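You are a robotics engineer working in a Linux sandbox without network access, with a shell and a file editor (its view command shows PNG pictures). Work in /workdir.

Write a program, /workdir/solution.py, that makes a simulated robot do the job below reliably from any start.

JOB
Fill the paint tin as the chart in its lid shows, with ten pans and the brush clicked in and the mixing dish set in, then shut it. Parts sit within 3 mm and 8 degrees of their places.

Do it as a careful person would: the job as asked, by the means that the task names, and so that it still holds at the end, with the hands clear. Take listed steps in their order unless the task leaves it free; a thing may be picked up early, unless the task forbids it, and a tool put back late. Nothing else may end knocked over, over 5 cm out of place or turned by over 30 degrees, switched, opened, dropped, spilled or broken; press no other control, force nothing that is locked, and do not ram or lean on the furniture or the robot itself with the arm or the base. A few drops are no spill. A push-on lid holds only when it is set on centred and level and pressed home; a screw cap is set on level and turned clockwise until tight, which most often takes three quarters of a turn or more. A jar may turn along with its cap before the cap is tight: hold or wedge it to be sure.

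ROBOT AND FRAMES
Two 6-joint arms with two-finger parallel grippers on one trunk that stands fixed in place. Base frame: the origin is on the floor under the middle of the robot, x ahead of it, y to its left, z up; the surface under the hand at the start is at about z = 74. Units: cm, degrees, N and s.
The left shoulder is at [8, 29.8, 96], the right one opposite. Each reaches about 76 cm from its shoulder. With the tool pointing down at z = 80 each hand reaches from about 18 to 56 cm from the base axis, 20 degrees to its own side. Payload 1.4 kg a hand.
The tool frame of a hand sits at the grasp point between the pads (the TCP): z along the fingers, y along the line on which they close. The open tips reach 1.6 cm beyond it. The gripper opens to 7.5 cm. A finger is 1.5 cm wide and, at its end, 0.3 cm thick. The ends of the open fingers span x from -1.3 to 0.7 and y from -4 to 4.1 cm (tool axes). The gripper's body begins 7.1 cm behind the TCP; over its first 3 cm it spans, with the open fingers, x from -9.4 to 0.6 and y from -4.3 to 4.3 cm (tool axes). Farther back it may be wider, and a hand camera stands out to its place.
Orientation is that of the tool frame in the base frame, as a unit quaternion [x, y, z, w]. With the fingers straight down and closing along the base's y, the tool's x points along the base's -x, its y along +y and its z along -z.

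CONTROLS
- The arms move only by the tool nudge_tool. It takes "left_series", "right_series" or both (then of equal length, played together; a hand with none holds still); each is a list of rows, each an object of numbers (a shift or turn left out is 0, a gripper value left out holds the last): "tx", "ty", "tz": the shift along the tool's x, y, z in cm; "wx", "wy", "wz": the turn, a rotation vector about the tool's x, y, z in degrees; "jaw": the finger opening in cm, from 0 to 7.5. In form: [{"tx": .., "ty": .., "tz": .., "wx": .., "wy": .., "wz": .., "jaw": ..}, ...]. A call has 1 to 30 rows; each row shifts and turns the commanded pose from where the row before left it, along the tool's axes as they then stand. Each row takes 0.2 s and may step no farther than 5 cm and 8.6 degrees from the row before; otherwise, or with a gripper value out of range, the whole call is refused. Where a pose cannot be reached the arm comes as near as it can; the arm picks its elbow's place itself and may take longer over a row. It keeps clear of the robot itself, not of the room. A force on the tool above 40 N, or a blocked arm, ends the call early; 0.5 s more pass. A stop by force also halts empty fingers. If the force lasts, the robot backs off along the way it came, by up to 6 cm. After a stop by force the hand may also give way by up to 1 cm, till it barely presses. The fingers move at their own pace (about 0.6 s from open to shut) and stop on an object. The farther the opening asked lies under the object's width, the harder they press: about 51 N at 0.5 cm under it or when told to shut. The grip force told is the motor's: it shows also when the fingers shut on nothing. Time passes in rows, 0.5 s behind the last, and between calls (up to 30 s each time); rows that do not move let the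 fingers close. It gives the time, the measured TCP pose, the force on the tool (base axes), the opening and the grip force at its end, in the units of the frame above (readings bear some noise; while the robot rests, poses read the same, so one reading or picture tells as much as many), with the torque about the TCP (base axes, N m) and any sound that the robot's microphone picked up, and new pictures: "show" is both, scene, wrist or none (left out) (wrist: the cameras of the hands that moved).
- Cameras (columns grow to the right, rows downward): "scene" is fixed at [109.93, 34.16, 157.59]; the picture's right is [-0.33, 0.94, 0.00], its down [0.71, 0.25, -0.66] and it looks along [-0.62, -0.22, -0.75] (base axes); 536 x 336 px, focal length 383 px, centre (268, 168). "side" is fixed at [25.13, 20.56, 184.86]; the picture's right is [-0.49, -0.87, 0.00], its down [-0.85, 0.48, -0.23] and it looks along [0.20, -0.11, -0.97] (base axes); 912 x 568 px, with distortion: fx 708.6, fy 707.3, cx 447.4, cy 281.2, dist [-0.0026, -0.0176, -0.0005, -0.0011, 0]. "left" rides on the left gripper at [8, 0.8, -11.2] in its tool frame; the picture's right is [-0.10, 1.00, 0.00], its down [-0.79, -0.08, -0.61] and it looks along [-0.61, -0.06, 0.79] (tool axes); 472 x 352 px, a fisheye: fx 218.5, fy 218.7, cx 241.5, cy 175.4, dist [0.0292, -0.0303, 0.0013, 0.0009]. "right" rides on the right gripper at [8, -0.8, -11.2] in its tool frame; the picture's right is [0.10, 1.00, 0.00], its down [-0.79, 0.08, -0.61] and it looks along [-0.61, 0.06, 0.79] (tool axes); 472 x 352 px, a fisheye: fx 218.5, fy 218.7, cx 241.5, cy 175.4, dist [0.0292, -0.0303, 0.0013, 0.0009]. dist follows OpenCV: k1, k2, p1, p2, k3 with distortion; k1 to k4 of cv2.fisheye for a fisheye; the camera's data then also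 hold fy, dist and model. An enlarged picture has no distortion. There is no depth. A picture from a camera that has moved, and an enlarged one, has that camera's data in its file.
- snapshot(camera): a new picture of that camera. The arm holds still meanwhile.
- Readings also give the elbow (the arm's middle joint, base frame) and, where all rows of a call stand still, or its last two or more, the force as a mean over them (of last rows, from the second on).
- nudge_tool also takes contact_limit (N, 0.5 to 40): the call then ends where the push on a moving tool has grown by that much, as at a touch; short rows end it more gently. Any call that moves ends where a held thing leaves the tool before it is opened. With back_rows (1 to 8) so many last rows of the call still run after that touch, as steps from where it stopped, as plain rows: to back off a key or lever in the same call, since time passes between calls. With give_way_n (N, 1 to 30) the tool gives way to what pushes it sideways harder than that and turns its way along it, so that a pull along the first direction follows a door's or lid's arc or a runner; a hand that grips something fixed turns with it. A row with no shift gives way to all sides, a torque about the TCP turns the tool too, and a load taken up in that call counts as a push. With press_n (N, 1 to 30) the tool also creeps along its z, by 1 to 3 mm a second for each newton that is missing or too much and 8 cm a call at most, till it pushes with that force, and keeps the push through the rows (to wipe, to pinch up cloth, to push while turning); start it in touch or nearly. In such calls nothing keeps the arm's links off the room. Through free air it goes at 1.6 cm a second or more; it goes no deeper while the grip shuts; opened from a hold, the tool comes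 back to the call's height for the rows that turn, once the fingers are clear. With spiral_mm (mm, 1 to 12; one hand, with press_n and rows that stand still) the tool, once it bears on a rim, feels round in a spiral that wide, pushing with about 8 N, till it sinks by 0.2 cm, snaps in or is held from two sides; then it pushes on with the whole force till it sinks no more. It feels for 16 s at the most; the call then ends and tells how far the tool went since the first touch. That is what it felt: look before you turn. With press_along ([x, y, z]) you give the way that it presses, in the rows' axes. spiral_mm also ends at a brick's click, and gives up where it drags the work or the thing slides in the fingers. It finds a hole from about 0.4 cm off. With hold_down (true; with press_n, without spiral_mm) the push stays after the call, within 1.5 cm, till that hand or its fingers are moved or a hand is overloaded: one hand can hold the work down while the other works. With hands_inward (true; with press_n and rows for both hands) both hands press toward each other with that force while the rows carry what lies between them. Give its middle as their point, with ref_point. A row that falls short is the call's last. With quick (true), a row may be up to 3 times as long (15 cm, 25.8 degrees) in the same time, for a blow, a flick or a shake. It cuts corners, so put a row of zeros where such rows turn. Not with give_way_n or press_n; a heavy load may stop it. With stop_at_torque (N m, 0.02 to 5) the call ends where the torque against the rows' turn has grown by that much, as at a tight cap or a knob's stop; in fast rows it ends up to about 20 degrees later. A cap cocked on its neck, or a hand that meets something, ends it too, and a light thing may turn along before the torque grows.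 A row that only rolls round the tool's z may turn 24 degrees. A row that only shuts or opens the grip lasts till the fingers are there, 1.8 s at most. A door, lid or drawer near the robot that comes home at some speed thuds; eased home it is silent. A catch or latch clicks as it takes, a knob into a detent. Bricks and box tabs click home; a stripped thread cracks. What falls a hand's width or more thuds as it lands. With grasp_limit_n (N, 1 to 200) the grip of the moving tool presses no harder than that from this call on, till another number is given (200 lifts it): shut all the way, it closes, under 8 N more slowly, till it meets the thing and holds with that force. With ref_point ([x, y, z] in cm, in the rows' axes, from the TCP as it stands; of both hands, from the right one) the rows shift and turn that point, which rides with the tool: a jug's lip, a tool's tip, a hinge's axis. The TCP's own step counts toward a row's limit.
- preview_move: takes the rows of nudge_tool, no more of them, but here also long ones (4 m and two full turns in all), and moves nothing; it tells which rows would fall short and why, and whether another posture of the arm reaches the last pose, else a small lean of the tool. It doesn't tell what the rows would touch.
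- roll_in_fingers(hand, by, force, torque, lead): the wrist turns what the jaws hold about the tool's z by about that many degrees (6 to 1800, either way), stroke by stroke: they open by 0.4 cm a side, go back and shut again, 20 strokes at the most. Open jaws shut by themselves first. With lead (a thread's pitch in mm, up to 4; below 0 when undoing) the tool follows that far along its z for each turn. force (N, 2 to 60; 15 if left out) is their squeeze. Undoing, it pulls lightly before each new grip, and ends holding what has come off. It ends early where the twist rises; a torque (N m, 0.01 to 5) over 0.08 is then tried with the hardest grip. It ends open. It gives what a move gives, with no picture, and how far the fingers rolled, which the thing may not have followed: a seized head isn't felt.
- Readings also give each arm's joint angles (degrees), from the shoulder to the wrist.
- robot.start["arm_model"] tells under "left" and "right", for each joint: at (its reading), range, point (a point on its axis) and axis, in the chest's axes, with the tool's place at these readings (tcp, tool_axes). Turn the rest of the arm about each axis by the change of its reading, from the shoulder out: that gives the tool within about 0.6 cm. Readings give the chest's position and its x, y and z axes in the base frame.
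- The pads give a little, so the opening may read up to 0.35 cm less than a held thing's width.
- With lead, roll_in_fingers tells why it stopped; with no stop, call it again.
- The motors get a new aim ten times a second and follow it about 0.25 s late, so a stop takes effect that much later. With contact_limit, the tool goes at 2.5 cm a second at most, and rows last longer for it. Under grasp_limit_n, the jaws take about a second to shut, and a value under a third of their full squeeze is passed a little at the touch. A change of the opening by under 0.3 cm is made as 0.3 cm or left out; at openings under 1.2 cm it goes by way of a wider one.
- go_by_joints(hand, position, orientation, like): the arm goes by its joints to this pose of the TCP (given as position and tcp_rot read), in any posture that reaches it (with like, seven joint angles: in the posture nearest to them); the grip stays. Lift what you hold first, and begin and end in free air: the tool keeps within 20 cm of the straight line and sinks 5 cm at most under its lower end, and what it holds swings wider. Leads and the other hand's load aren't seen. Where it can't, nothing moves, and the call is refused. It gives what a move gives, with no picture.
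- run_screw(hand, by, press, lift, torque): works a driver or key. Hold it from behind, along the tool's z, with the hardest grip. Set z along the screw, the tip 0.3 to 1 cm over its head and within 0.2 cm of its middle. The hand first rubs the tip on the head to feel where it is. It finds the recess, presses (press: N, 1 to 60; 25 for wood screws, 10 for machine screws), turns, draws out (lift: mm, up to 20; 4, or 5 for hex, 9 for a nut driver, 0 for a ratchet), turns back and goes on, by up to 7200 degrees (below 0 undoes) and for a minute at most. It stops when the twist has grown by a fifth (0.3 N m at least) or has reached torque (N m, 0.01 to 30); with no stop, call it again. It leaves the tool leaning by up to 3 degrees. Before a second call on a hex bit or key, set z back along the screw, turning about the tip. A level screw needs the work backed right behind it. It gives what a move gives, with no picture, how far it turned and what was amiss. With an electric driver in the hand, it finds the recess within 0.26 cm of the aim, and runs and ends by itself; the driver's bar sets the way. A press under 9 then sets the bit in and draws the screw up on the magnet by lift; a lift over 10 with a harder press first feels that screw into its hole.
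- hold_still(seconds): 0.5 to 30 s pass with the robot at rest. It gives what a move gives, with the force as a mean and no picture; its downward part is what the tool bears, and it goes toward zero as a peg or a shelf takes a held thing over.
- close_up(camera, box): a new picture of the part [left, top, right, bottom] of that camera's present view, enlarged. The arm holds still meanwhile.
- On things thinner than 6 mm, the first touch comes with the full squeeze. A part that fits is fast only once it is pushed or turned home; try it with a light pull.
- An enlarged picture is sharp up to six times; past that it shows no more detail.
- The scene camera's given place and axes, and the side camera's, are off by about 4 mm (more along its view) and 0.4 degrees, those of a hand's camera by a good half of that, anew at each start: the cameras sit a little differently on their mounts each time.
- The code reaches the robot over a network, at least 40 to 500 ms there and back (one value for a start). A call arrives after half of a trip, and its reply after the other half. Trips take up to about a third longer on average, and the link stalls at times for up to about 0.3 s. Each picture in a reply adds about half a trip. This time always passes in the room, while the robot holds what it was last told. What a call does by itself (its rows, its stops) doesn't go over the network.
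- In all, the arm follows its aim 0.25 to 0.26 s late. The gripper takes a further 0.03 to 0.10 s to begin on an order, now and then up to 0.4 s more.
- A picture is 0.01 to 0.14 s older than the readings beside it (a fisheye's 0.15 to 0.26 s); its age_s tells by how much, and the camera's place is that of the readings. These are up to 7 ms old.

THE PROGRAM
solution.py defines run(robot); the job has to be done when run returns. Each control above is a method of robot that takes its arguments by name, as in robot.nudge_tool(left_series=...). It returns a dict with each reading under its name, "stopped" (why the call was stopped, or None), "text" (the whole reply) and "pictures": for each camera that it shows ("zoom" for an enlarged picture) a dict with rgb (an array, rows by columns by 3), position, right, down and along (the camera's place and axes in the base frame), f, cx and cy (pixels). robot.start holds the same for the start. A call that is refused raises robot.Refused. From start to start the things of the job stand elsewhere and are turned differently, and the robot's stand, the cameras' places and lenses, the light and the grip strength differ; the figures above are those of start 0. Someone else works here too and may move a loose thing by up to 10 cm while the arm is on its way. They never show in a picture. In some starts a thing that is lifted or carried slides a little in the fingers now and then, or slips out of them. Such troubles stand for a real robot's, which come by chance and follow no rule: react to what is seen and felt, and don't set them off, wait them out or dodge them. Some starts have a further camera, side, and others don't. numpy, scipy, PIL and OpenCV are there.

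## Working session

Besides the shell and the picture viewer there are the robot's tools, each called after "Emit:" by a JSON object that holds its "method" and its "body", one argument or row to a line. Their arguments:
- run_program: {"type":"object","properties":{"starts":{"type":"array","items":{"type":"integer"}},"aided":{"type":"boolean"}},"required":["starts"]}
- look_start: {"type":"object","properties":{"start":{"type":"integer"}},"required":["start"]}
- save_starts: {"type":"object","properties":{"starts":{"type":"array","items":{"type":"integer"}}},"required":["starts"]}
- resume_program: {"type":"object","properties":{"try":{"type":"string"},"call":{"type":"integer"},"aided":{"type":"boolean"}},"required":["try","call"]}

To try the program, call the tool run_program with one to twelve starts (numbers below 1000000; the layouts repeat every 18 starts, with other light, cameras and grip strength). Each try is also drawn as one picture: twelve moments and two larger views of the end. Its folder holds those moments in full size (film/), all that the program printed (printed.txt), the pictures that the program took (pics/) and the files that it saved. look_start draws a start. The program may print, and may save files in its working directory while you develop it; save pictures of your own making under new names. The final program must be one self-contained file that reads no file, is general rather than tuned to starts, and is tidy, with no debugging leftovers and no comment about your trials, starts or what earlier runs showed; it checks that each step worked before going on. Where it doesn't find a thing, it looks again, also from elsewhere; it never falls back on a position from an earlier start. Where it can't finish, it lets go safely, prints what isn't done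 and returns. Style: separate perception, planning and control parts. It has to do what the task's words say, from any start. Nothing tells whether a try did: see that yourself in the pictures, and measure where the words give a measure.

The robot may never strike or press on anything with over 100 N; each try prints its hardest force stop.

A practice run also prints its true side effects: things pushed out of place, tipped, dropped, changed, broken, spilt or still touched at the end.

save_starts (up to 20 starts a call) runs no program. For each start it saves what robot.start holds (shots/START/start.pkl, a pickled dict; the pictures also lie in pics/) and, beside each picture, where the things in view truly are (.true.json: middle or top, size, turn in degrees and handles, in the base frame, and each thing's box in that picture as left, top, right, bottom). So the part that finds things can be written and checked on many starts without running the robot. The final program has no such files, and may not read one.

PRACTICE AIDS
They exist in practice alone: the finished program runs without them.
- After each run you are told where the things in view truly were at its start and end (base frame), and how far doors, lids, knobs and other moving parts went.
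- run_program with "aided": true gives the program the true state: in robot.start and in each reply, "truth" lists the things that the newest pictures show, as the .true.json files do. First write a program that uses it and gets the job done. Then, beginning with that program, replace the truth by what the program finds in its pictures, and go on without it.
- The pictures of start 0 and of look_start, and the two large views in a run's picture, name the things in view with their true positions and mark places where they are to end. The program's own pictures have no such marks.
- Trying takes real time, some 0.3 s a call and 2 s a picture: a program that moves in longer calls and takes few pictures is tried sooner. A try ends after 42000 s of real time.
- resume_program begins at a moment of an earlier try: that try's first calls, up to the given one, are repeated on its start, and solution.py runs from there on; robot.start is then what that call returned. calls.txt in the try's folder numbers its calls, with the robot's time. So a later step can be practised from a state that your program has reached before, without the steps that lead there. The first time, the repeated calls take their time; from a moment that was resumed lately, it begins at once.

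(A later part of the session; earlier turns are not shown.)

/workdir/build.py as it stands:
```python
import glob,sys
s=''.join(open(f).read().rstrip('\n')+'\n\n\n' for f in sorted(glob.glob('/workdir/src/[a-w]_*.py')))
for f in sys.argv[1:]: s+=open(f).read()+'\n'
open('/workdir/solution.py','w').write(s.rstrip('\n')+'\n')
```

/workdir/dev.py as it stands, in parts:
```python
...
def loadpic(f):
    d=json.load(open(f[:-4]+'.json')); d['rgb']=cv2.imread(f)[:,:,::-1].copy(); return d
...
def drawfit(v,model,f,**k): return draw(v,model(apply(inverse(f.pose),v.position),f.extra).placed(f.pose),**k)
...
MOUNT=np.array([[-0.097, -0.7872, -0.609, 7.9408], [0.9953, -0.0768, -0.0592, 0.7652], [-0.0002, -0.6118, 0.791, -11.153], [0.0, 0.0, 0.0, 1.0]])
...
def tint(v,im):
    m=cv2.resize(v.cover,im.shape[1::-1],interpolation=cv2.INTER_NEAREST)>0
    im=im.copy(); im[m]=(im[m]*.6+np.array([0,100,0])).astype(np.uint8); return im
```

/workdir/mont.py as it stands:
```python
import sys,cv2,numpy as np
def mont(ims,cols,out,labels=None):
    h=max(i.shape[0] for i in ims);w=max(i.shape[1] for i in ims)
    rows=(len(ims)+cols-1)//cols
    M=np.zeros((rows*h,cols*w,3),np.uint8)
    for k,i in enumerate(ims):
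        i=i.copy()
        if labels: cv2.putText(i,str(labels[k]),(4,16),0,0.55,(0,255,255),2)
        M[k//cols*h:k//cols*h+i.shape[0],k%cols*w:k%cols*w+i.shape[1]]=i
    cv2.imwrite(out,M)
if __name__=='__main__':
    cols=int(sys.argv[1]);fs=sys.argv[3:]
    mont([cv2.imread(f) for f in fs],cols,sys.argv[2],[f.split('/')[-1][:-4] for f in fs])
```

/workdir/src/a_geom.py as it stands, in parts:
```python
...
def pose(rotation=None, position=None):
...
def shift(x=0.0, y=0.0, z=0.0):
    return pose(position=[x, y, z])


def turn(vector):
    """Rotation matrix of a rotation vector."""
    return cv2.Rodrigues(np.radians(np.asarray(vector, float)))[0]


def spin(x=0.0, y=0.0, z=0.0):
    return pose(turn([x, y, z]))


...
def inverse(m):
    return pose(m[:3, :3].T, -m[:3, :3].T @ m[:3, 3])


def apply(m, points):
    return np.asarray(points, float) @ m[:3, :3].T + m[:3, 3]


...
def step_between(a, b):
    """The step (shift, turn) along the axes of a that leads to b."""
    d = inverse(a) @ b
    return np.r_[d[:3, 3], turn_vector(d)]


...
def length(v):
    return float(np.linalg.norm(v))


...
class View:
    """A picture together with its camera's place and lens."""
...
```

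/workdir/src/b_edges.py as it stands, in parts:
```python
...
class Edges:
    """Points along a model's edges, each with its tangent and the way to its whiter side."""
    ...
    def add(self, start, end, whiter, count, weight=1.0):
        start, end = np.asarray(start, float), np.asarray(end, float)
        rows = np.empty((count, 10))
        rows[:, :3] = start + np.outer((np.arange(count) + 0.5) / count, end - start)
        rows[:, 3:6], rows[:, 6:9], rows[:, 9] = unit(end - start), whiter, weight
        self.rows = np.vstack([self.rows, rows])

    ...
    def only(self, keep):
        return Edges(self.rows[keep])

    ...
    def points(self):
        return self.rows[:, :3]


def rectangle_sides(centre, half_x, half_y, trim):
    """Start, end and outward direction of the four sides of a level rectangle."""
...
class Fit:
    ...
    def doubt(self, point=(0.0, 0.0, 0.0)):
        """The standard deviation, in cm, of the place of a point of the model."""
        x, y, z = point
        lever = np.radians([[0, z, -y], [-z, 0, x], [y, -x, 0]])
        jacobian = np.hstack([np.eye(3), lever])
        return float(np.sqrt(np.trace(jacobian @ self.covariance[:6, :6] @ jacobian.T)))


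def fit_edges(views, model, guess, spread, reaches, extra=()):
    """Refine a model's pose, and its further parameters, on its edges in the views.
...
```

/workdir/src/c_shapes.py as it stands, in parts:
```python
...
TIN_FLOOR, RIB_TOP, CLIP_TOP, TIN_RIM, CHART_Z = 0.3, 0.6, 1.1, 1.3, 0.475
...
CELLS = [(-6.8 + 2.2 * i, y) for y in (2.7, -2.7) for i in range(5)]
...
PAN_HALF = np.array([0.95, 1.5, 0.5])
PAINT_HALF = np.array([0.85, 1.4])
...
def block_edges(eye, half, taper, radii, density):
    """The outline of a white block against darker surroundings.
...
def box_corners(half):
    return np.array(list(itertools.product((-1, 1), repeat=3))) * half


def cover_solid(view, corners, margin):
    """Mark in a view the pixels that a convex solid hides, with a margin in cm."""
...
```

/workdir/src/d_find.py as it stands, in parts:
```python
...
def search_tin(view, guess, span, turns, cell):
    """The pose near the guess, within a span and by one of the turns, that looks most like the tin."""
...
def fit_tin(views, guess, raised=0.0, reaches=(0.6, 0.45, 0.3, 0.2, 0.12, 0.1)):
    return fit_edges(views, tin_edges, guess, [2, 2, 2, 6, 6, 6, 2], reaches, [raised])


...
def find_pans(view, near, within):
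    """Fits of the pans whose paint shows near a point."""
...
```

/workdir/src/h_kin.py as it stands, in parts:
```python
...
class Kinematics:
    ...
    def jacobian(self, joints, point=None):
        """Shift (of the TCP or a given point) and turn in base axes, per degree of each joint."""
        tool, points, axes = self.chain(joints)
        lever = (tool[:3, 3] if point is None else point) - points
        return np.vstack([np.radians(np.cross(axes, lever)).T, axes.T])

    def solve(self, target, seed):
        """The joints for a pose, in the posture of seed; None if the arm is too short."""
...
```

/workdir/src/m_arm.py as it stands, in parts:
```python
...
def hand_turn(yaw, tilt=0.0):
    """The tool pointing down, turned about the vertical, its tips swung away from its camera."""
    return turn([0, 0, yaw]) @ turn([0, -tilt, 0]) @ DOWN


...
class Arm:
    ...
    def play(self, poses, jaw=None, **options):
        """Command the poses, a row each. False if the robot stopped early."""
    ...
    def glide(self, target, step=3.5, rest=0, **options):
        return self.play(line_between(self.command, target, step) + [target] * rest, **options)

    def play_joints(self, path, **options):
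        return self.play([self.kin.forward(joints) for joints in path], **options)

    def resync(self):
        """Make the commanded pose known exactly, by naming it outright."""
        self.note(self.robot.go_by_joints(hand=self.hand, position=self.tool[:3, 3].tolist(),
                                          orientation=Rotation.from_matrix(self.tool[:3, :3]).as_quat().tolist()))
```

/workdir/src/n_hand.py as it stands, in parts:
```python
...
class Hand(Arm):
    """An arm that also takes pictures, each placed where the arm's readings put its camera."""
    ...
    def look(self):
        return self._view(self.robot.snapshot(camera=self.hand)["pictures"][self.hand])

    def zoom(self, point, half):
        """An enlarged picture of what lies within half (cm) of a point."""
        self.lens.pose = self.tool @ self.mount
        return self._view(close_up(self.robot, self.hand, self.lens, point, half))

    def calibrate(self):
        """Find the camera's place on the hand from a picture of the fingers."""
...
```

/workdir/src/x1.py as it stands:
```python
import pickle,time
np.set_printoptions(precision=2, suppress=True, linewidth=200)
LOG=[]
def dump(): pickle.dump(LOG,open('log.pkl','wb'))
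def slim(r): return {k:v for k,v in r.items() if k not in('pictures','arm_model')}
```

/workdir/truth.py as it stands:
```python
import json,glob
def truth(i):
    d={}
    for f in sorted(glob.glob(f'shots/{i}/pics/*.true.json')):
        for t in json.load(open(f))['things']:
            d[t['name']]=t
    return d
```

View /workdir/v/m.png

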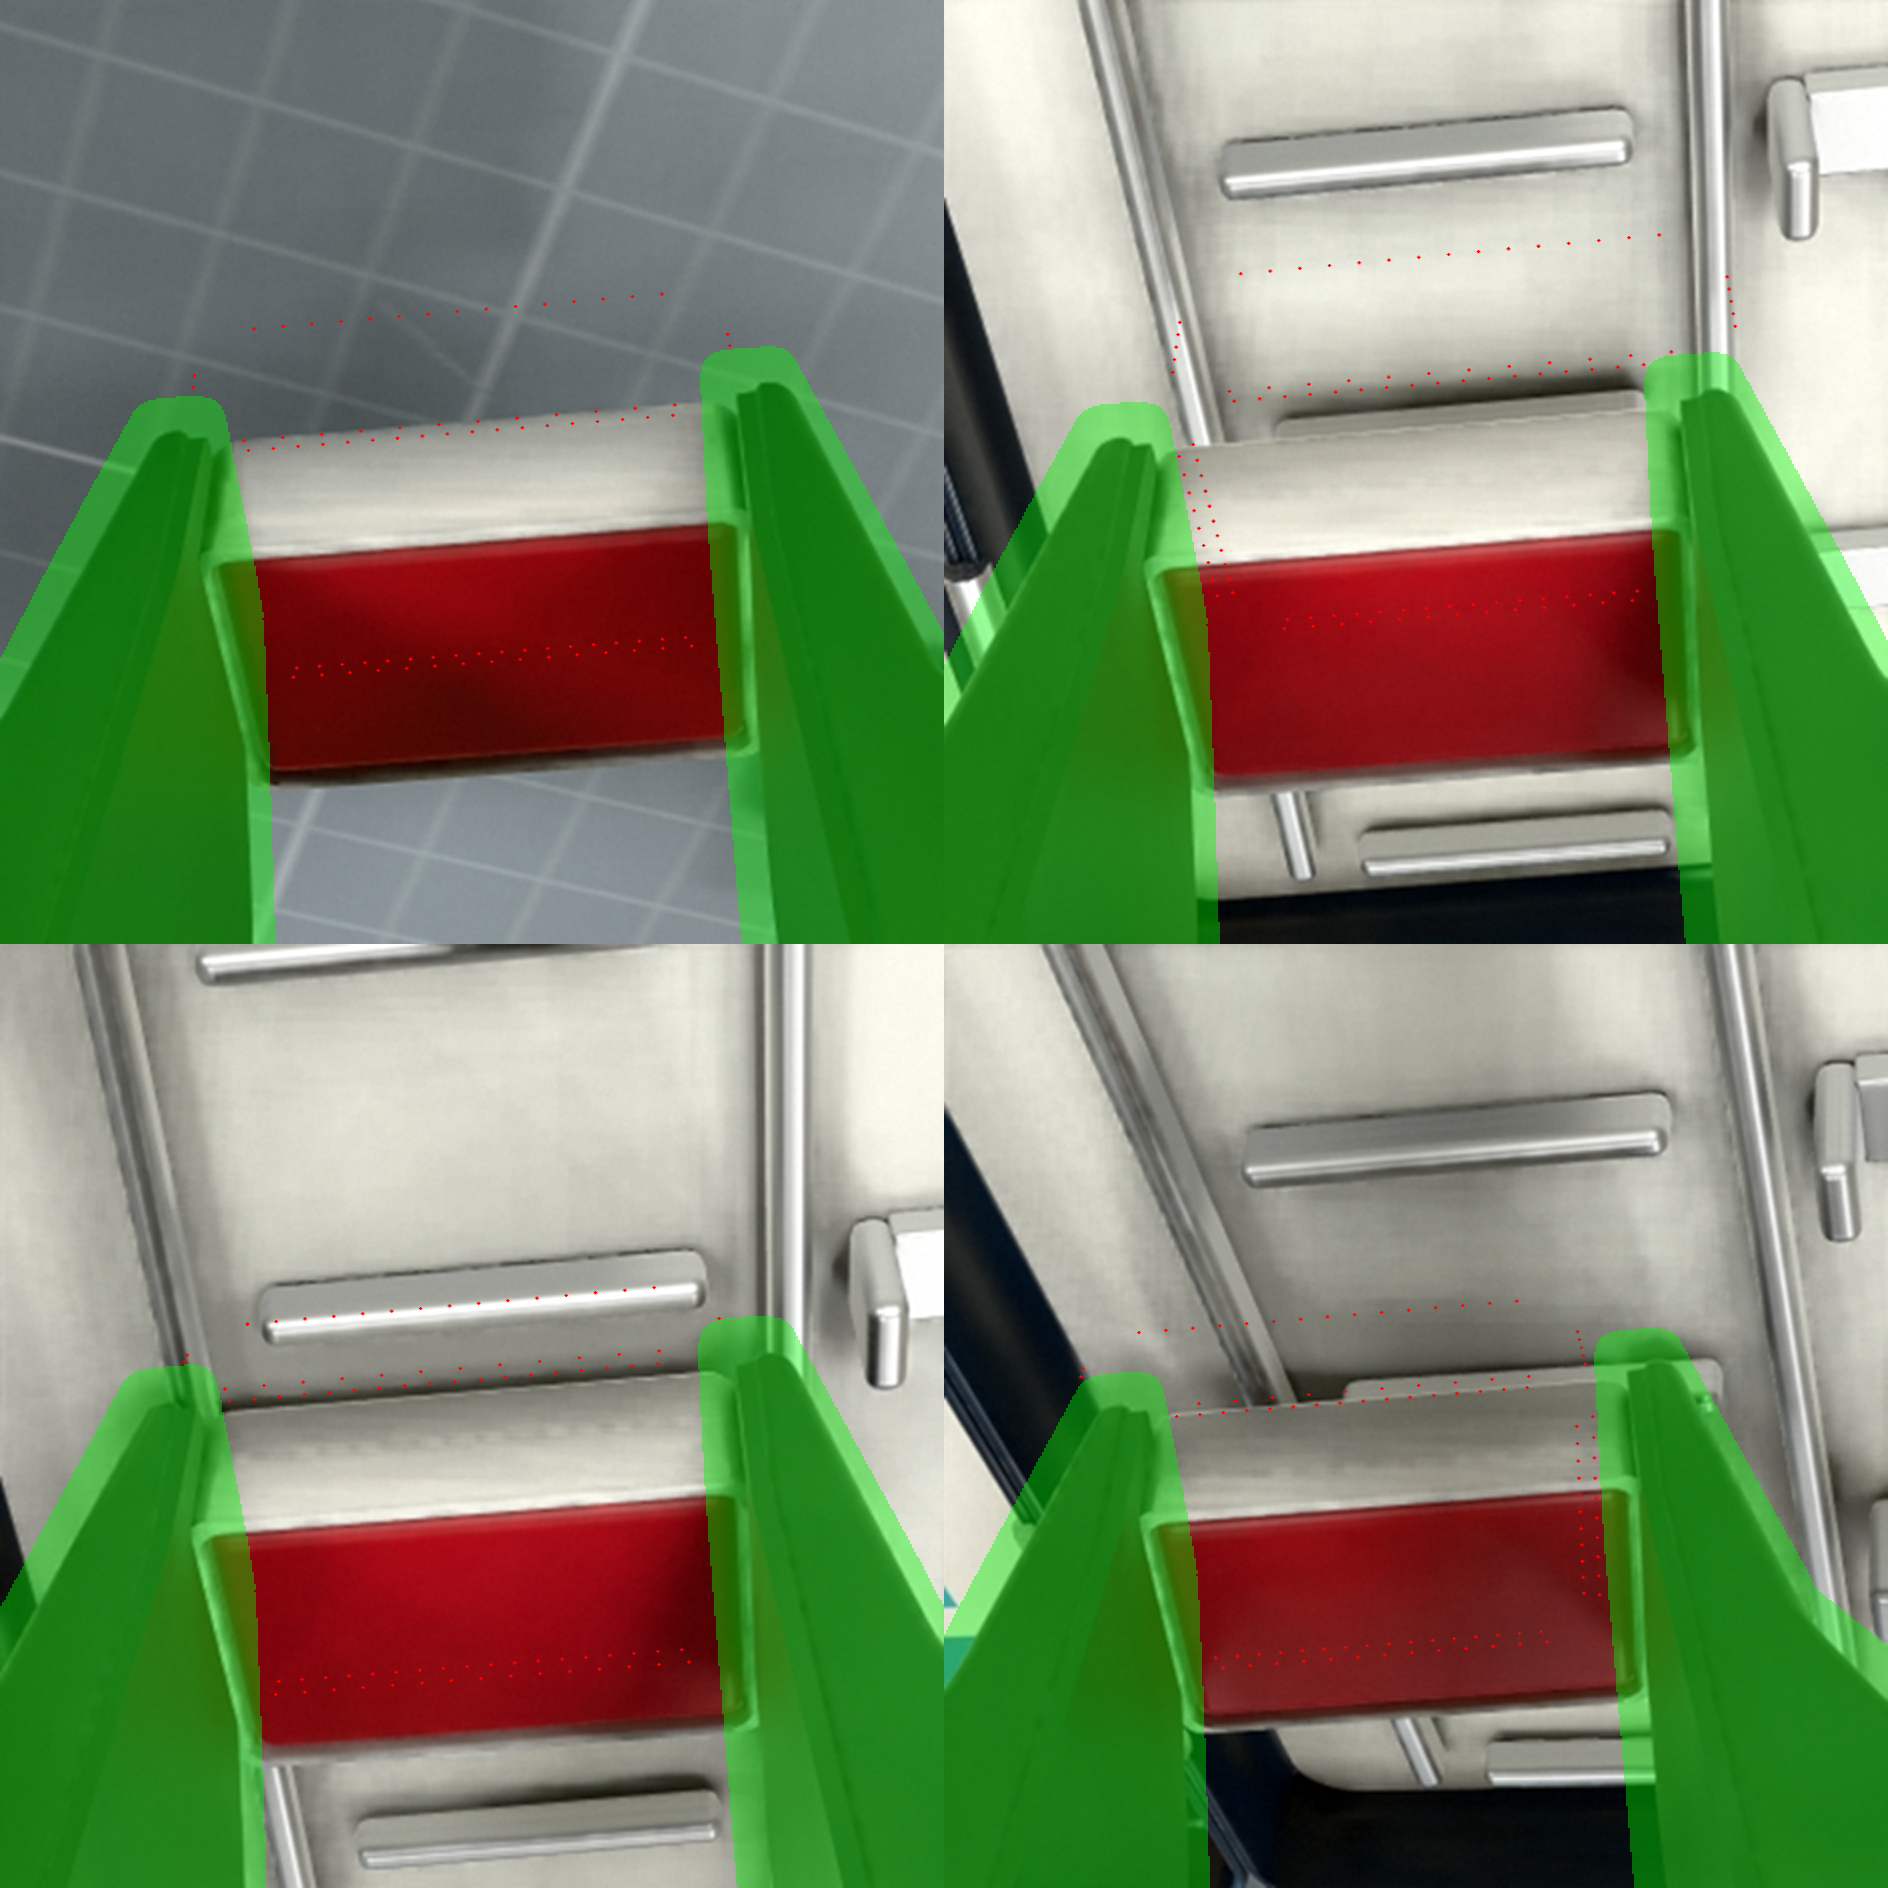

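```bash
cd /workdir && cat > t10.py <<'E'
from dev import *
G=pose(hand_turn(0,10),[0,0,0.05])@shift(z=-1.6)
g=inverse(G)@shift(.34,0,.55)
ims=[]
for n in (22,33,41,45,56,67,74,88):
    v=View(loadpic(f'runs/009_start9/pics/{n:03d}_zoom.png')); v.pose=MOUNT.copy(); v.pose[:3,3]=[7.92,.97,-11.26]
    f=fit_edges([v],pan_edges,g,[.4,.06,.4,2,8,2],(.2,.12,.08,.05,.04,.03)); print(f.share,step_between(g,f.pose))
    ims.append(tint(v,drawfit(v,pan_edges,f,rad=24))[300:900,100:860,::-1])
mont(ims[:4],2,'v/m.png')
E
python3 t10.py
```

```text
0.5384615384615384 [ 0.014  0.031 -0.009  0.228 -1.12  -0.051]
0.4461538461538462 [ 0.045  0.035  0.01   0.707 -3.3    0.445]
0.6230769230769231 [-0.027  0.041  0.043  0.683 -1.077  0.369]
0.7 [-0.014  0.037  0.022  0.569 -0.965  0.323]
0.5769230769230769 [-0.008  0.036  0.021  0.818 -1.32   0.339]
0.49230769230769234 [ 0.042  0.035  0.021  0.818 -3.444  0.312]
0.5 [ 0.018  0.043  0.056  0.872 -3.412  0.365]
0.46153846153846156 [ 0.013  0.031  0.018  0.385 -1.875  0.017]
```

View /workdir/v/m.png

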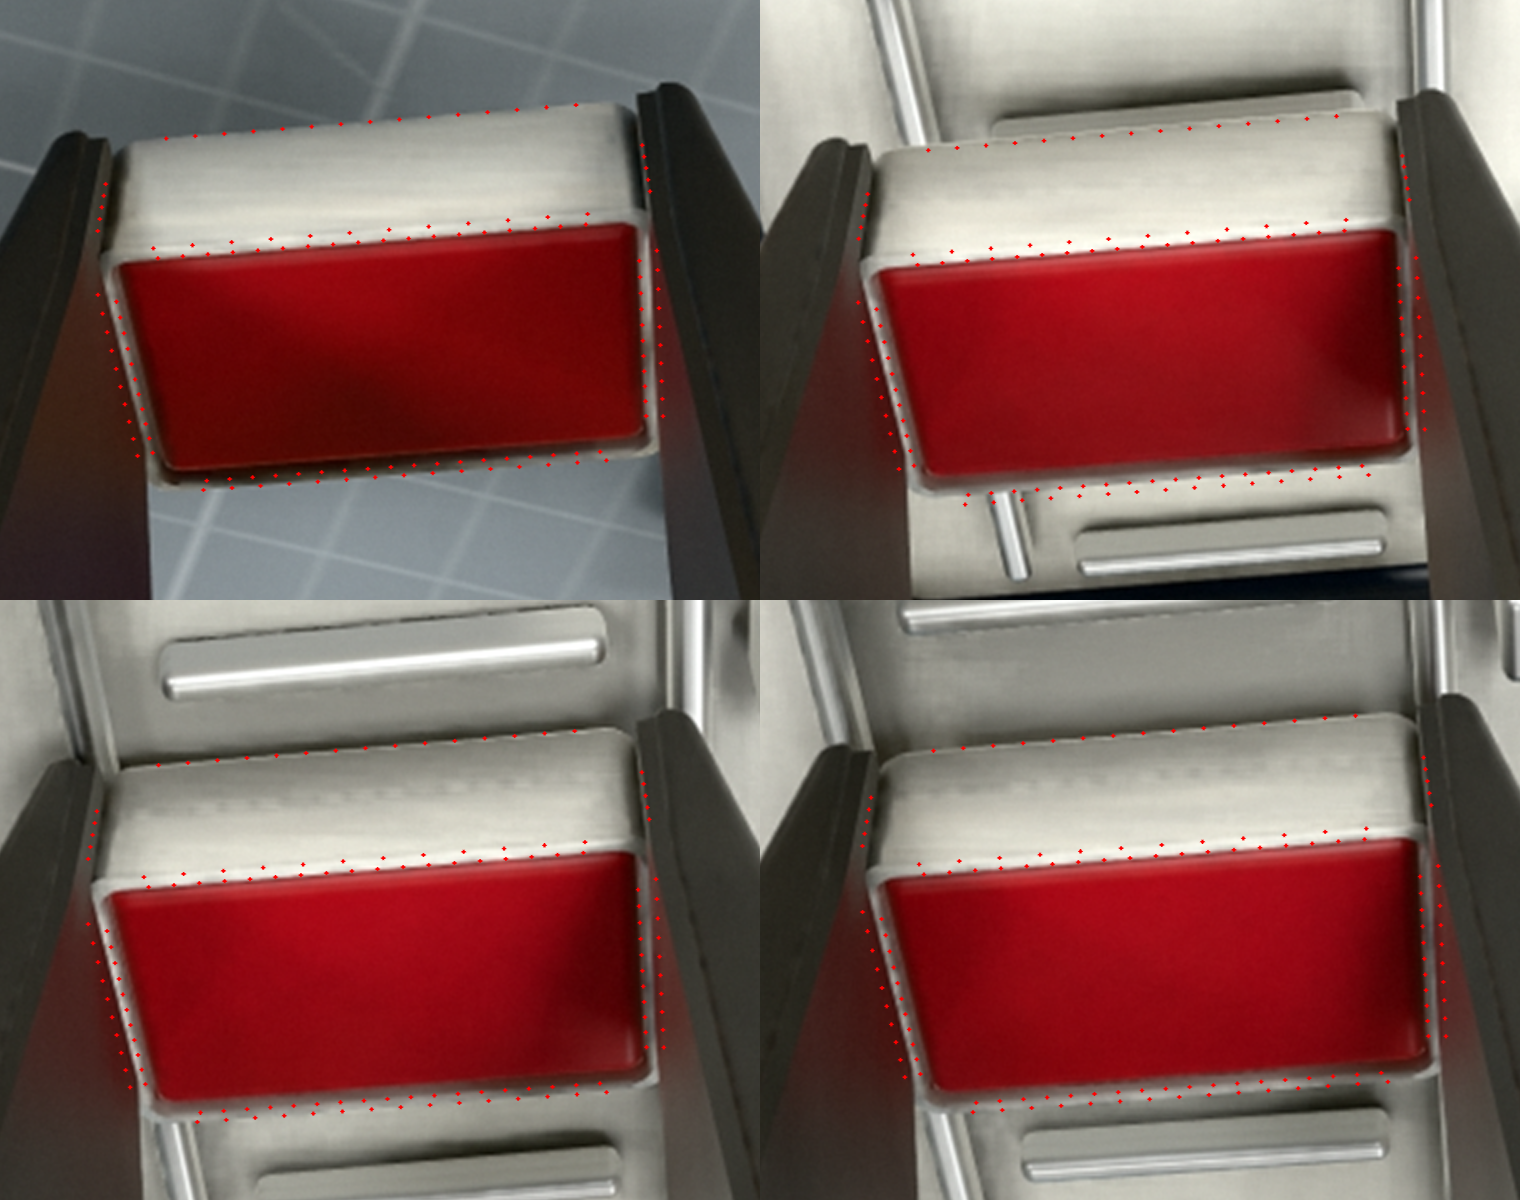

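```bash
cd /workdir && cat >> src/c_shapes.py <<'E'


def held_pan_edges(eye, over_white):
    """The edges of a pan between the fingers that its shaded far side leaves dependable."""
    edges = Edges()
    top = [0, 0, PAN_HALF[2]]
    for a, b, out in rectangle_sides(top, *PAINT_HALF, 0.2):
        if (eye - a) @ out > 0:
            edges.add(a + 0.019 * out, b + 0.019 * out, out, 18)
        elif out[1]:
            edges.add(a + 0.004 * out, b + 0.004 * out, out, 14)
    outline = block_edges(eye, PAN_HALF, 0.034, (0.1, 0.15, 0.02), 10)
    lengthwise, low = np.abs(outline.rows[:, 4]) > 0.9, outline.points[:, 2] < 0
    if over_white:
        outline.rows[:, 6:9] *= -1
    return edges + outline.only(lengthwise & (low != over_white))
E
cat > e.py <<'E'
PLAY=np.array([.4,1.15,.65,.8,.8,.6])
def land(a,T,rise,lag,n=3,jaw=None,**opt):
    q=a.kin.solve(T,a.joints)
    up=a.kin.solve(shift(z=rise)@T,q)-q
    way=np.array([1,-1,-1,1,1,1.])
    J=a.kin.jacobian(q)
    if J[:3,0]@J[:3,4]>0: way[4]=-1
    lead=way*np.maximum(up*way,2*PLAY+[.5,1,1,1.5,1.2,1.5])
    lead[1]=up[1]-2*PLAY[1]
    end=q-way*PLAY+lag
    quick=np.array([3,1,3,1.5,3,3])
    a.play_joints([end+lead*[0,1,0,0,0,0]]*2+[end+lead]*3+[end+lead*np.clip(1-t*quick,0,1) for t in np.arange(1,n+1)/n]+[end],jaw=jaw,**opt)
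    return a.joints-q
def tail(r): return [l for l in r['text'].split('\n') if not l.startswith(('left_','right_','chest','clock','left joints'))]
def run(robot):
    a=Hand(robot,'left')
    tr={t['name']:t for t in robot.start['truth']}
    t=tr['paint tin']; tin=pose(turn([0,0,t['yaw']]),np.array(t['centre'])-[0,0,.6])
    a.glide(pose(hand_turn(0,10),[30,30,84]),jaw=3.4,rest=1); a.calibrate()
    t=tr['red paint pan']; P=pose(turn([0,0,t['yaw']+180]),t['centre'])
    G=pose(hand_turn(0,10),[0,0,0.05])@shift(z=-1.6)
    a.glide(shift(z=5)@P@G,jaw=4.8,rest=1)
    def see(P,half):
        v=a.zoom(P[:3,3],half); fs=find_pans(v,P[:3,3],3)
        f=min(fs,key=lambda f:length(f.pose[:3,3]-P[:3,3])); Q=f.pose
        if Q[:3,0]@P[:3,0]<0: Q=Q@spin(z=180)
        return Q,f
    P,f=see(P,4.5); print('pan',P[:3,3],f.share)
    lag=np.zeros(6)
    for k in range(12):
        dq=land(a,P@G,2,lag)
        if k==0: P,f=see(P,3)
        e=step_between(P,a.tool@inverse(G)); print('land',dq,'err',e)
        if k>6 and abs(e[2])<.12 and abs(e[0])<.2 and abs(e[1])<.5: break
        lag-=dq/(k+1)
    P,f=see(P,3)
    a.play([a.command],jaw=0)
    H=inverse(a.tool)@P; H[1,3]=0
    a.glide(shift(z=6)@a.command,rest=1)
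    def held(white):
        v=a.zoom((a.tool@H)[:3,3],2.6); v.cover[:]=0
        f=fit_edges([v],lambda eye,_:held_pan_edges(eye,white),a.tool@H,[.2,.1,.2,1.5,3,1.5],(.15,.1,.06,.04,.03))
        print('  held',step_between(a.tool@H,f.pose),round(f.share,2)); return inverse(a.tool)@f.pose
    H=held(False); print('H',step_between(inverse(G),H))
    cell=shift(*CELLS[2],TIN_FLOOR+.5)
    if (tin@cell)[:3,0]@np.array([1,-.7,0])<0: cell=cell@spin(z=180)
    a.glide(shift(z=4)@tin@cell@inverse(H),rest=1)
    v=a.look(); g=search_tin(v,tin,3,(-6,-3,0,3,6),.2); f=fit_tin([v],g); tin=f.pose; print('tin',f.share,f.count,f.doubt(cell[:3,3]),tin[:3,3])
    def measure(tag,zoom=False):
        nonlocal tin,H
        v=a.look(); cover_solid(v,apply(a.tool@H,box_corners(PAN_HALF)),.1)
        f=fit_tin([v],tin); tin=f.pose
        if zoom: held(True)
        print(tag,'rel',step_between(tin@cell,a.tool@H),'tin',round(f.share,2),tin[:3,3],'F',a.force,tail(a.reply))
    lag=np.zeros(6)
    for k in range(8):
        dq=land(a,tin@cell@shift(z=.8)@inverse(H),2,lag); lag-=dq/(k+1); print(dq,step_between(tin@cell,a.tool@H))
        if k in(0,7): measure('hover',True)
    for off in ([0,0],[0,0],[.15,0],[-.15,0],[0,.15],[0,-.15],[.25,0],[0,.25],[-.25,0]):
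        dq=land(a,tin@cell@shift(*off,-.3)@inverse(H),3,lag); print(off,dq); measure('in')
    dq=land(a,tin@cell@shift(.2,.2,0)@inverse(H),2.5,lag); measure('in')
    a.play([a.command]*3,press_n=20,spiral_mm=4); measure('spiral',True)
    a.play([a.command]*10,press_n=30); measure('press',True)
    a.play([a.command],jaw=3.6); a.resync(); a.command=a.tool.copy(); a.glide(shift(z=6)@a.command,step=1.5); a.look()
E
python3 build.py src/x1.py e.py
```

```text
(no output)
```

Emit:
{"method": "run_program", "body": {
  "starts": [9],
  "aided": true
}}

```text
start 9: the program ran to its end; ended at 124 s after 62 calls; force stops 0; side effects: none; picture: runs/010_start9/film.png
truly, at the start (base frame, cm): paint tin middle [52.9, 8.9, 75.4], turned 91.0 degrees; mixing dish middle [39.7, 35.2, 75.3], turned 6.0 degrees; yellow paint pan middle [64.1, 15.9, 75.3], turned -16.0 degrees; orange paint pan middle [60.0, -9.3, 75.3], turned 17.0 degrees; red paint pan middle [51.3, 40.2, 75.3], turned -154.0 degrees; pink paint pan middle [42.1, -5.8, 75.3], turned 121.0 degrees; purple paint pan middle [53.2, 45.4, 75.3], turned 10.0 degrees; blue paint pan middle [42.6, -20.1, 75.3], turned -93.0 degrees; teal paint pan middle [59.7, -28.4, 75.3], turned 67.0 degrees; green paint pan middle [58.3, 20.8, 75.3], turned 96.0 degrees; brown paint pan middle [62.5, -22.9, 75.3], turned 54.0 degrees; black paint pan middle [66.3, 32.8, 75.3], turned -140.0 degrees; pocket brush middle [62.7, 41.8, 75.8], turned -89.0 degrees; white paint pan middle [48.3, -23.4, 75.3], turned -90.0 degrees; paint tin lid middle [41.1, 8.7, 75.4], turned to 180.0 degrees (shut 0.0, open 180.0); grey paint pan middle [54.8, 29.8, 75.3], turned -79.0 degrees
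truly, at the end (base frame, cm): paint tin middle [52.2, 8.4, 75.4], turned 91.0 degrees; mixing dish middle [39.7, 35.2, 75.3], turned 6.0 degrees; yellow paint pan middle [64.2, 15.9, 75.3], turned -16.0 degrees; orange paint pan middle [60.0, -9.3, 75.3], turned 17.0 degrees; red paint pan middle [49.6, 6.0, 75.7], turned 91.0 degrees; pink paint pan middle [42.1, -5.8, 75.3], turned 121.0 degrees; purple paint pan middle [53.2, 45.4, 75.3], turned 10.0 degrees; blue paint pan middle [42.6, -20.1, 75.3], turned -93.0 degrees; teal paint pan middle [59.8, -28.4, 75.3], turned 67.0 degrees; green paint pan middle [58.3, 20.8, 75.3], turned 96.0 degrees; brown paint pan middle [62.6, -22.9, 75.3], turned 54.0 degrees; black paint pan middle [66.4, 32.8, 75.3], turned -140.0 degrees; pocket brush middle [62.7, 41.8, 75.8], turned -89.0 degrees; grey work mat middle [55.1, 6.5, 74.4], turned -89.0 degrees; paint tin lid middle [40.4, 8.2, 75.4], turned to 180.0 degrees (shut 0.0, open 180.0); grey paint pan middle [54.8, 29.8, 75.3], turned -79.0 degrees
truly, parts that move: paint tin lid turns from 0 (shut) to 180 (open) degrees: 180 at the start, 180 to 180 on the way, 180 at the end
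 0.21 -0.13] tin 0.99 [53.12  8.29 75.49] F [-3.   1.1  0.4] []
[-0.06 -0.91  0.83 -0.47 -0.14 -0.23] [ 0.01  0.08  1.2   0.44 -0.39 -0.16]
[ 0.03 -0.28  0.27 -0.33 -0.16  0.17] [ 0.11  0.03  0.91  0.17 -0.3   0.14]
[-0.01 -0.07  0.44 -0.36  0.01 -0.31] [-0.05 -0.03  0.67  0.05  0.01 -0.29]
[-0.12 -0.49  0.21 -0.33  0.1   0.02] [-0.02  0.25  1.12  0.58 -0.22  0.17]
[-0.02 -0.34  0.45 -0.35 -0.03  0.1 ] [-0.    0.02  0.89  0.17 -0.14  0.13]
[ 0.18 -0.1  -0.28 -0.09 -0.07  0.15] [ 0.27  0.12  1.01  0.35 -0.31 -0.01]
[ 0.01  0.53 -0.36  0.23 -0.12 -0.14] [ 0.   -0.09  0.52 -0.37  0.1  -0.17]
  held [-0.05 -0.   -0.   -0.16  2.44 -0.25] 0.98
hover rel [-0.05 -0.1   0.51 -0.44  0.04 -0.16] tin 1.0 [53.17  8.27 75.47] F [-3.7  1.8  1.7] []
[0, 0] [ 0.16 -0.4  -0.21  0.59  0.06  0.24]
in rel [-0.06  0.05  0.16  0.09  0.01  0.11] tin 1.0 [53.1   8.16 75.4 ] F [-5.   1.2  5.3] []
[0, 0] [ 0.11 -0.54 -0.06  0.08 -0.03  0.07]
in rel [-0.04  0.04  0.17  0.29 -0.29 -0.21] tin 1.0 [53.18  8.   75.42] F [-0.4 -0.7  4.7] []
[0.15, 0] [ 0.18 -0.71 -0.18  0.08 -0.05  0.09]
in rel [ 0.42  0.22  0.4   0.65 -0.47  0.02] tin 0.99 [53.2   8.01 75.43] F [-1.   0.5  5.2] []
[-0.15, 0] [ 0.03 -0.79  0.07 -0.12  0.09  0.07]
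in rel [-0.04  0.31  0.35  0.74 -0.48  0.19] tin 1.0 [53.19  8.01 75.41] F [-0.5 -0.4  6. ] []
[0, 0.15] [-0.06 -0.52 -0.08  0.36 -0.24 -0.02]
in rel [-0.03  0.04  0.14  0.04 -0.38 -0.36] tin 1.0 [53.37  8.01 75.44] F [-3.2  0.4  3.8] []
[0, -0.15] [-0.14 -0.39  0.02  0.51 -0.23 -0.21]
in rel [-0.05  0.01  0.03 -0.3  -0.06  0.26] tin 1.0 [53.21  8.11 75.41] F [-7.6  3.6  3. ] ['heard: snap']
[0.25, 0] [ 0.11 -0.71  0.46  0.74 -0.4   0.51]
in rel [-0.05  0.02  0.03 -0.8   0.    0.17] tin 0.99 [52.79  7.85 75.43] F [-2.3  0.1  3.4] []
[0, 0.25] [ 0.19 -0.4   0.01  1.1  -0.41  0.3 ]
in rel [-0.05  0.02  0.03 -0.93 -0.03  0.18] tin 0.99 [52.57  7.77 75.41] F [-5.8  1.6  3. ] []
[-0.25, 0] [-0.16 -0.38 -0.16  1.19 -0.58  0.29]
in rel [-0.05  0.02  0.03 -0.97 -0.13  0.12] tin 1.0 [52.25  8.17 75.42] F [-1.2 -2.1  3.9] []
in rel [-0.05  0.01  0.03 -0.5  -0.24  0.21] tin 1.0 [52.32  7.93 75.46] F [-1.8  0.4  2.7] []
  held [-0.06 -0.    0.04 -0.06  3.15 -0.26] 0.98
spiral rel [-0.05  0.02  0.01 -0.85 -0.93  0.25] tin 1.0 [52.36  7.91 75.28] F [-5.2  1.6 11.3] ['the left tool went since the first touch: [0.07, 0.0, -0.02]']
  held [-0.05  0.    0.06  0.46  2.61 -0.26] 1.0
press rel [-0.06  0.02 -0.   -1.63 -0.37  0.38] tin 1.0 [52.37  7.75 75.  ] F [-12.2   6.6  23.8] []
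```

```bash
cd /workdir && cat $(ls -d runs/* | tail -1)/printed.txt
```

```text
finger 0.7878787878787878 52 [ 0.   -0.17  0.11 -0.   -0.    0.  ] [  7.93   0.79 -11.14] [  7.92   0.96 -11.25]
pan [51.28 40.91 75.51] 1.0
land [ 0.07  0.07  0.42 -0.32 -0.29  0.12] err [ 0.02  0.21 -0.23 -0.07  0.4   0.23]
land [-0.21 -0.49  0.6  -0.    0.09 -0.26] err [-0.15  0.27  0.13  0.17  0.09 -0.03]
land [ 0.08 -0.09 -0.13 -0.1  -0.05  0.28] err [ 0.15 -0.13  0.13 -0.17 -0.31  0.21]
land [ 0.1   0.44 -0.62  0.53  0.15 -0.05] err [-0.01 -0.03 -0.09  0.22  0.31 -0.14]
land [-0.13  0.34 -0.79  0.44 -0.12 -0.16] err [ 0.19  0.04  0.05 -0.08  0.03 -0.05]
land [-0.03 -0.3  -0.11 -0.39  0.03  0.03] err [ 0.36 -0.04  0.28 -0.16 -0.78  0.11]
land [-0.05  0.07 -0.1   0.28  0.03  0.15] err [-0.07  0.05 -0.01  0.06  0.24  0.18]
land [ 0.08 -0.31  0.53 -0.44 -0.06  0.18] err [-0.05 -0.09  0.03 -0.14 -0.2   0.09]
  held [-0.    0.01 -0.    0.19 -0.09  0.15] 0.98
H [ 0.02  0.01 -0.02  0.27  0.22  0.07]
tin 0.978021978021978 356 0.01688972940618648 [53.25  8.18 75.36]
[-0.03  0.5  -0.63  0.37 -0.05  0.19] [ 0.01 -0.    0.65 -0.26  0.08  0.2 ]
  held [-0.05 -0.   -0.   -0.17  2.47 -0.23] 0.98
hover rel [ 0.04  0.1   0.52 -0.37  0.21 -0.13] tin 0.99 [53.12  8.29 75.49] F [-3.   1.1  0.4] []
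[-0.06 -0.91  0.83 -0.47 -0.14 -0.23] [ 0.01  0.08  1.2   0.44 -0.39 -0.16]
[ 0.03 -0.28  0.27 -0.33 -0.16  0.17] [ 0.11  0.03  0.91  0.17 -0.3   0.14]
[-0.01 -0.07  0.44 -0.36  0.01 -0.31] [-0.05 -0.03  0.67  0.05  0.01 -0.29]
[-0.12 -0.49  0.21 -0.33  0.1   0.02] [-0.02  0.25  1.12  0.58 -0.22  0.17]
[-0.02 -0.34  0.45 -0.35 -0.03  0.1 ] [-0.    0.02  0.89  0.17 -0.14  0.13]
[ 0.18 -0.1  -0.28 -0.09 -0.07  0.15] [ 0.27  0.12  1.01  0.35 -0.31 -0.01]
[ 0.01  0.53 -0.36  0.23 -0.12 -0.14] [ 0.   -0.09  0.52 -0.37  0.1  -0.17]
  held [-0.05 -0.   -0.   -0.16  2.44 -0.25] 0.98
hover rel [-0.05 -0.1   0.51 -0.44  0.04 -0.16] tin 1.0 [53.17  8.27 75.47] F [-3.7  1.8  1.7] []
[0, 0] [ 0.16 -0.4  -0.21  0.59  0.06  0.24]
in rel [-0.06  0.05  0.16  0.09  0.01  0.11] tin 1.0 [53.1   8.16 75.4 ] F [-5.   1.2  5.3] []
[0, 0] [ 0.11 -0.54 -0.06  0.08 -0.03  0.07]
in rel [-0.04  0.04  0.17  0.29 -0.29 -0.21] tin 1.0 [53.18  8.   75.42] F [-0.4 -0.7  4.7] []
[0.15, 0] [ 0.18 -0.71 -0.18  0.08 -0.05  0.09]
in rel [ 0.42  0.22  0.4   0.65 -0.47  0.02] tin 0.99 [53.2   8.01 75.43] F [-1.   0.5  5.2] []
[-0.15, 0] [ 0.03 -0.79  0.07 -0.12  0.09  0.07]
in rel [-0.04  0.31  0.35  0.74 -0.48  0.19] tin 1.0 [53.19  8.01 75.41] F [-0.5 -0.4  6. ] []
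[0, 0.15] [-0.06 -0.52 -0.08  0.36 -0.24 -0.02]
in rel [-0.03  0.04  0.14  0.04 -0.38 -0.36] tin 1.0 [53.37  8.01 75.44] F [-3.2  0.4  3.8] []
[0, -0.15] [-0.14 -0.39  0.02  0.51 -0.23 -0.21]
in rel [-0.05  0.01  0.03 -0.3  -0.06  0.26] tin 1.0 [53.21  8.11 75.41] F [-7.6  3.6  3. ] ['heard: snap']
[0.25, 0] [ 0.11 -0.71  0.46  0.74 -0.4   0.51]
in rel [-0.05  0.02  0.03 -0.8   0.    0.17] tin 0.99 [52.79  7.85 75.43] F [-2.3  0.1  3.4] []
[0, 0.25] [ 0.19 -0.4   0.01  1.1  -0.41  0.3 ]
in rel [-0.05  0.02  0.03 -0.93 -0.03  0.18] tin 0.99 [52.57  7.77 75.41] F [-5.8  1.6  3. ] []
[-0.25, 0] [-0.16 -0.38 -0.16  1.19 -0.58  0.29]
in rel [-0.05  0.02  0.03 -0.97 -0.13  0.12] tin 1.0 [52.25  8.17 75.42] F [-1.2 -2.1  3.9] []
in rel [-0.05  0.01  0.03 -0.5  -0.24  0.21] tin 1.0 [52.32  7.93 75.46] F [-1.8  0.4  2.7] []
  held [-0.06 -0.    0.04 -0.06  3.15 -0.26] 0.98
spiral rel [-0.05  0.02  0.01 -0.85 -0.93  0.25] tin 1.0 [52.36  7.91 75.28] F [-5.2  1.6 11.3] ['the left tool went since the first touch: [0.07, 0.0, -0.02]']
  held [-0.05  0.    0.06  0.46  2.61 -0.26] 1.0
press rel [-0.06  0.02 -0.   -1.63 -0.37  0.38] tin 1.0 [52.37  7.75 75.  ] F [-12.2   6.6  23.8] []
```

```bash
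cd /workdir
python3 mont.py 3 v/m.png shots/{0,1,2,3,4,5,6,7,8}/pics/000_scene.png;python3 mont.py 3 v/m2.png shots/{9,10,11,12,13,14,15,16,17}/pics/000_scene.png
```

```text
(no output)
```

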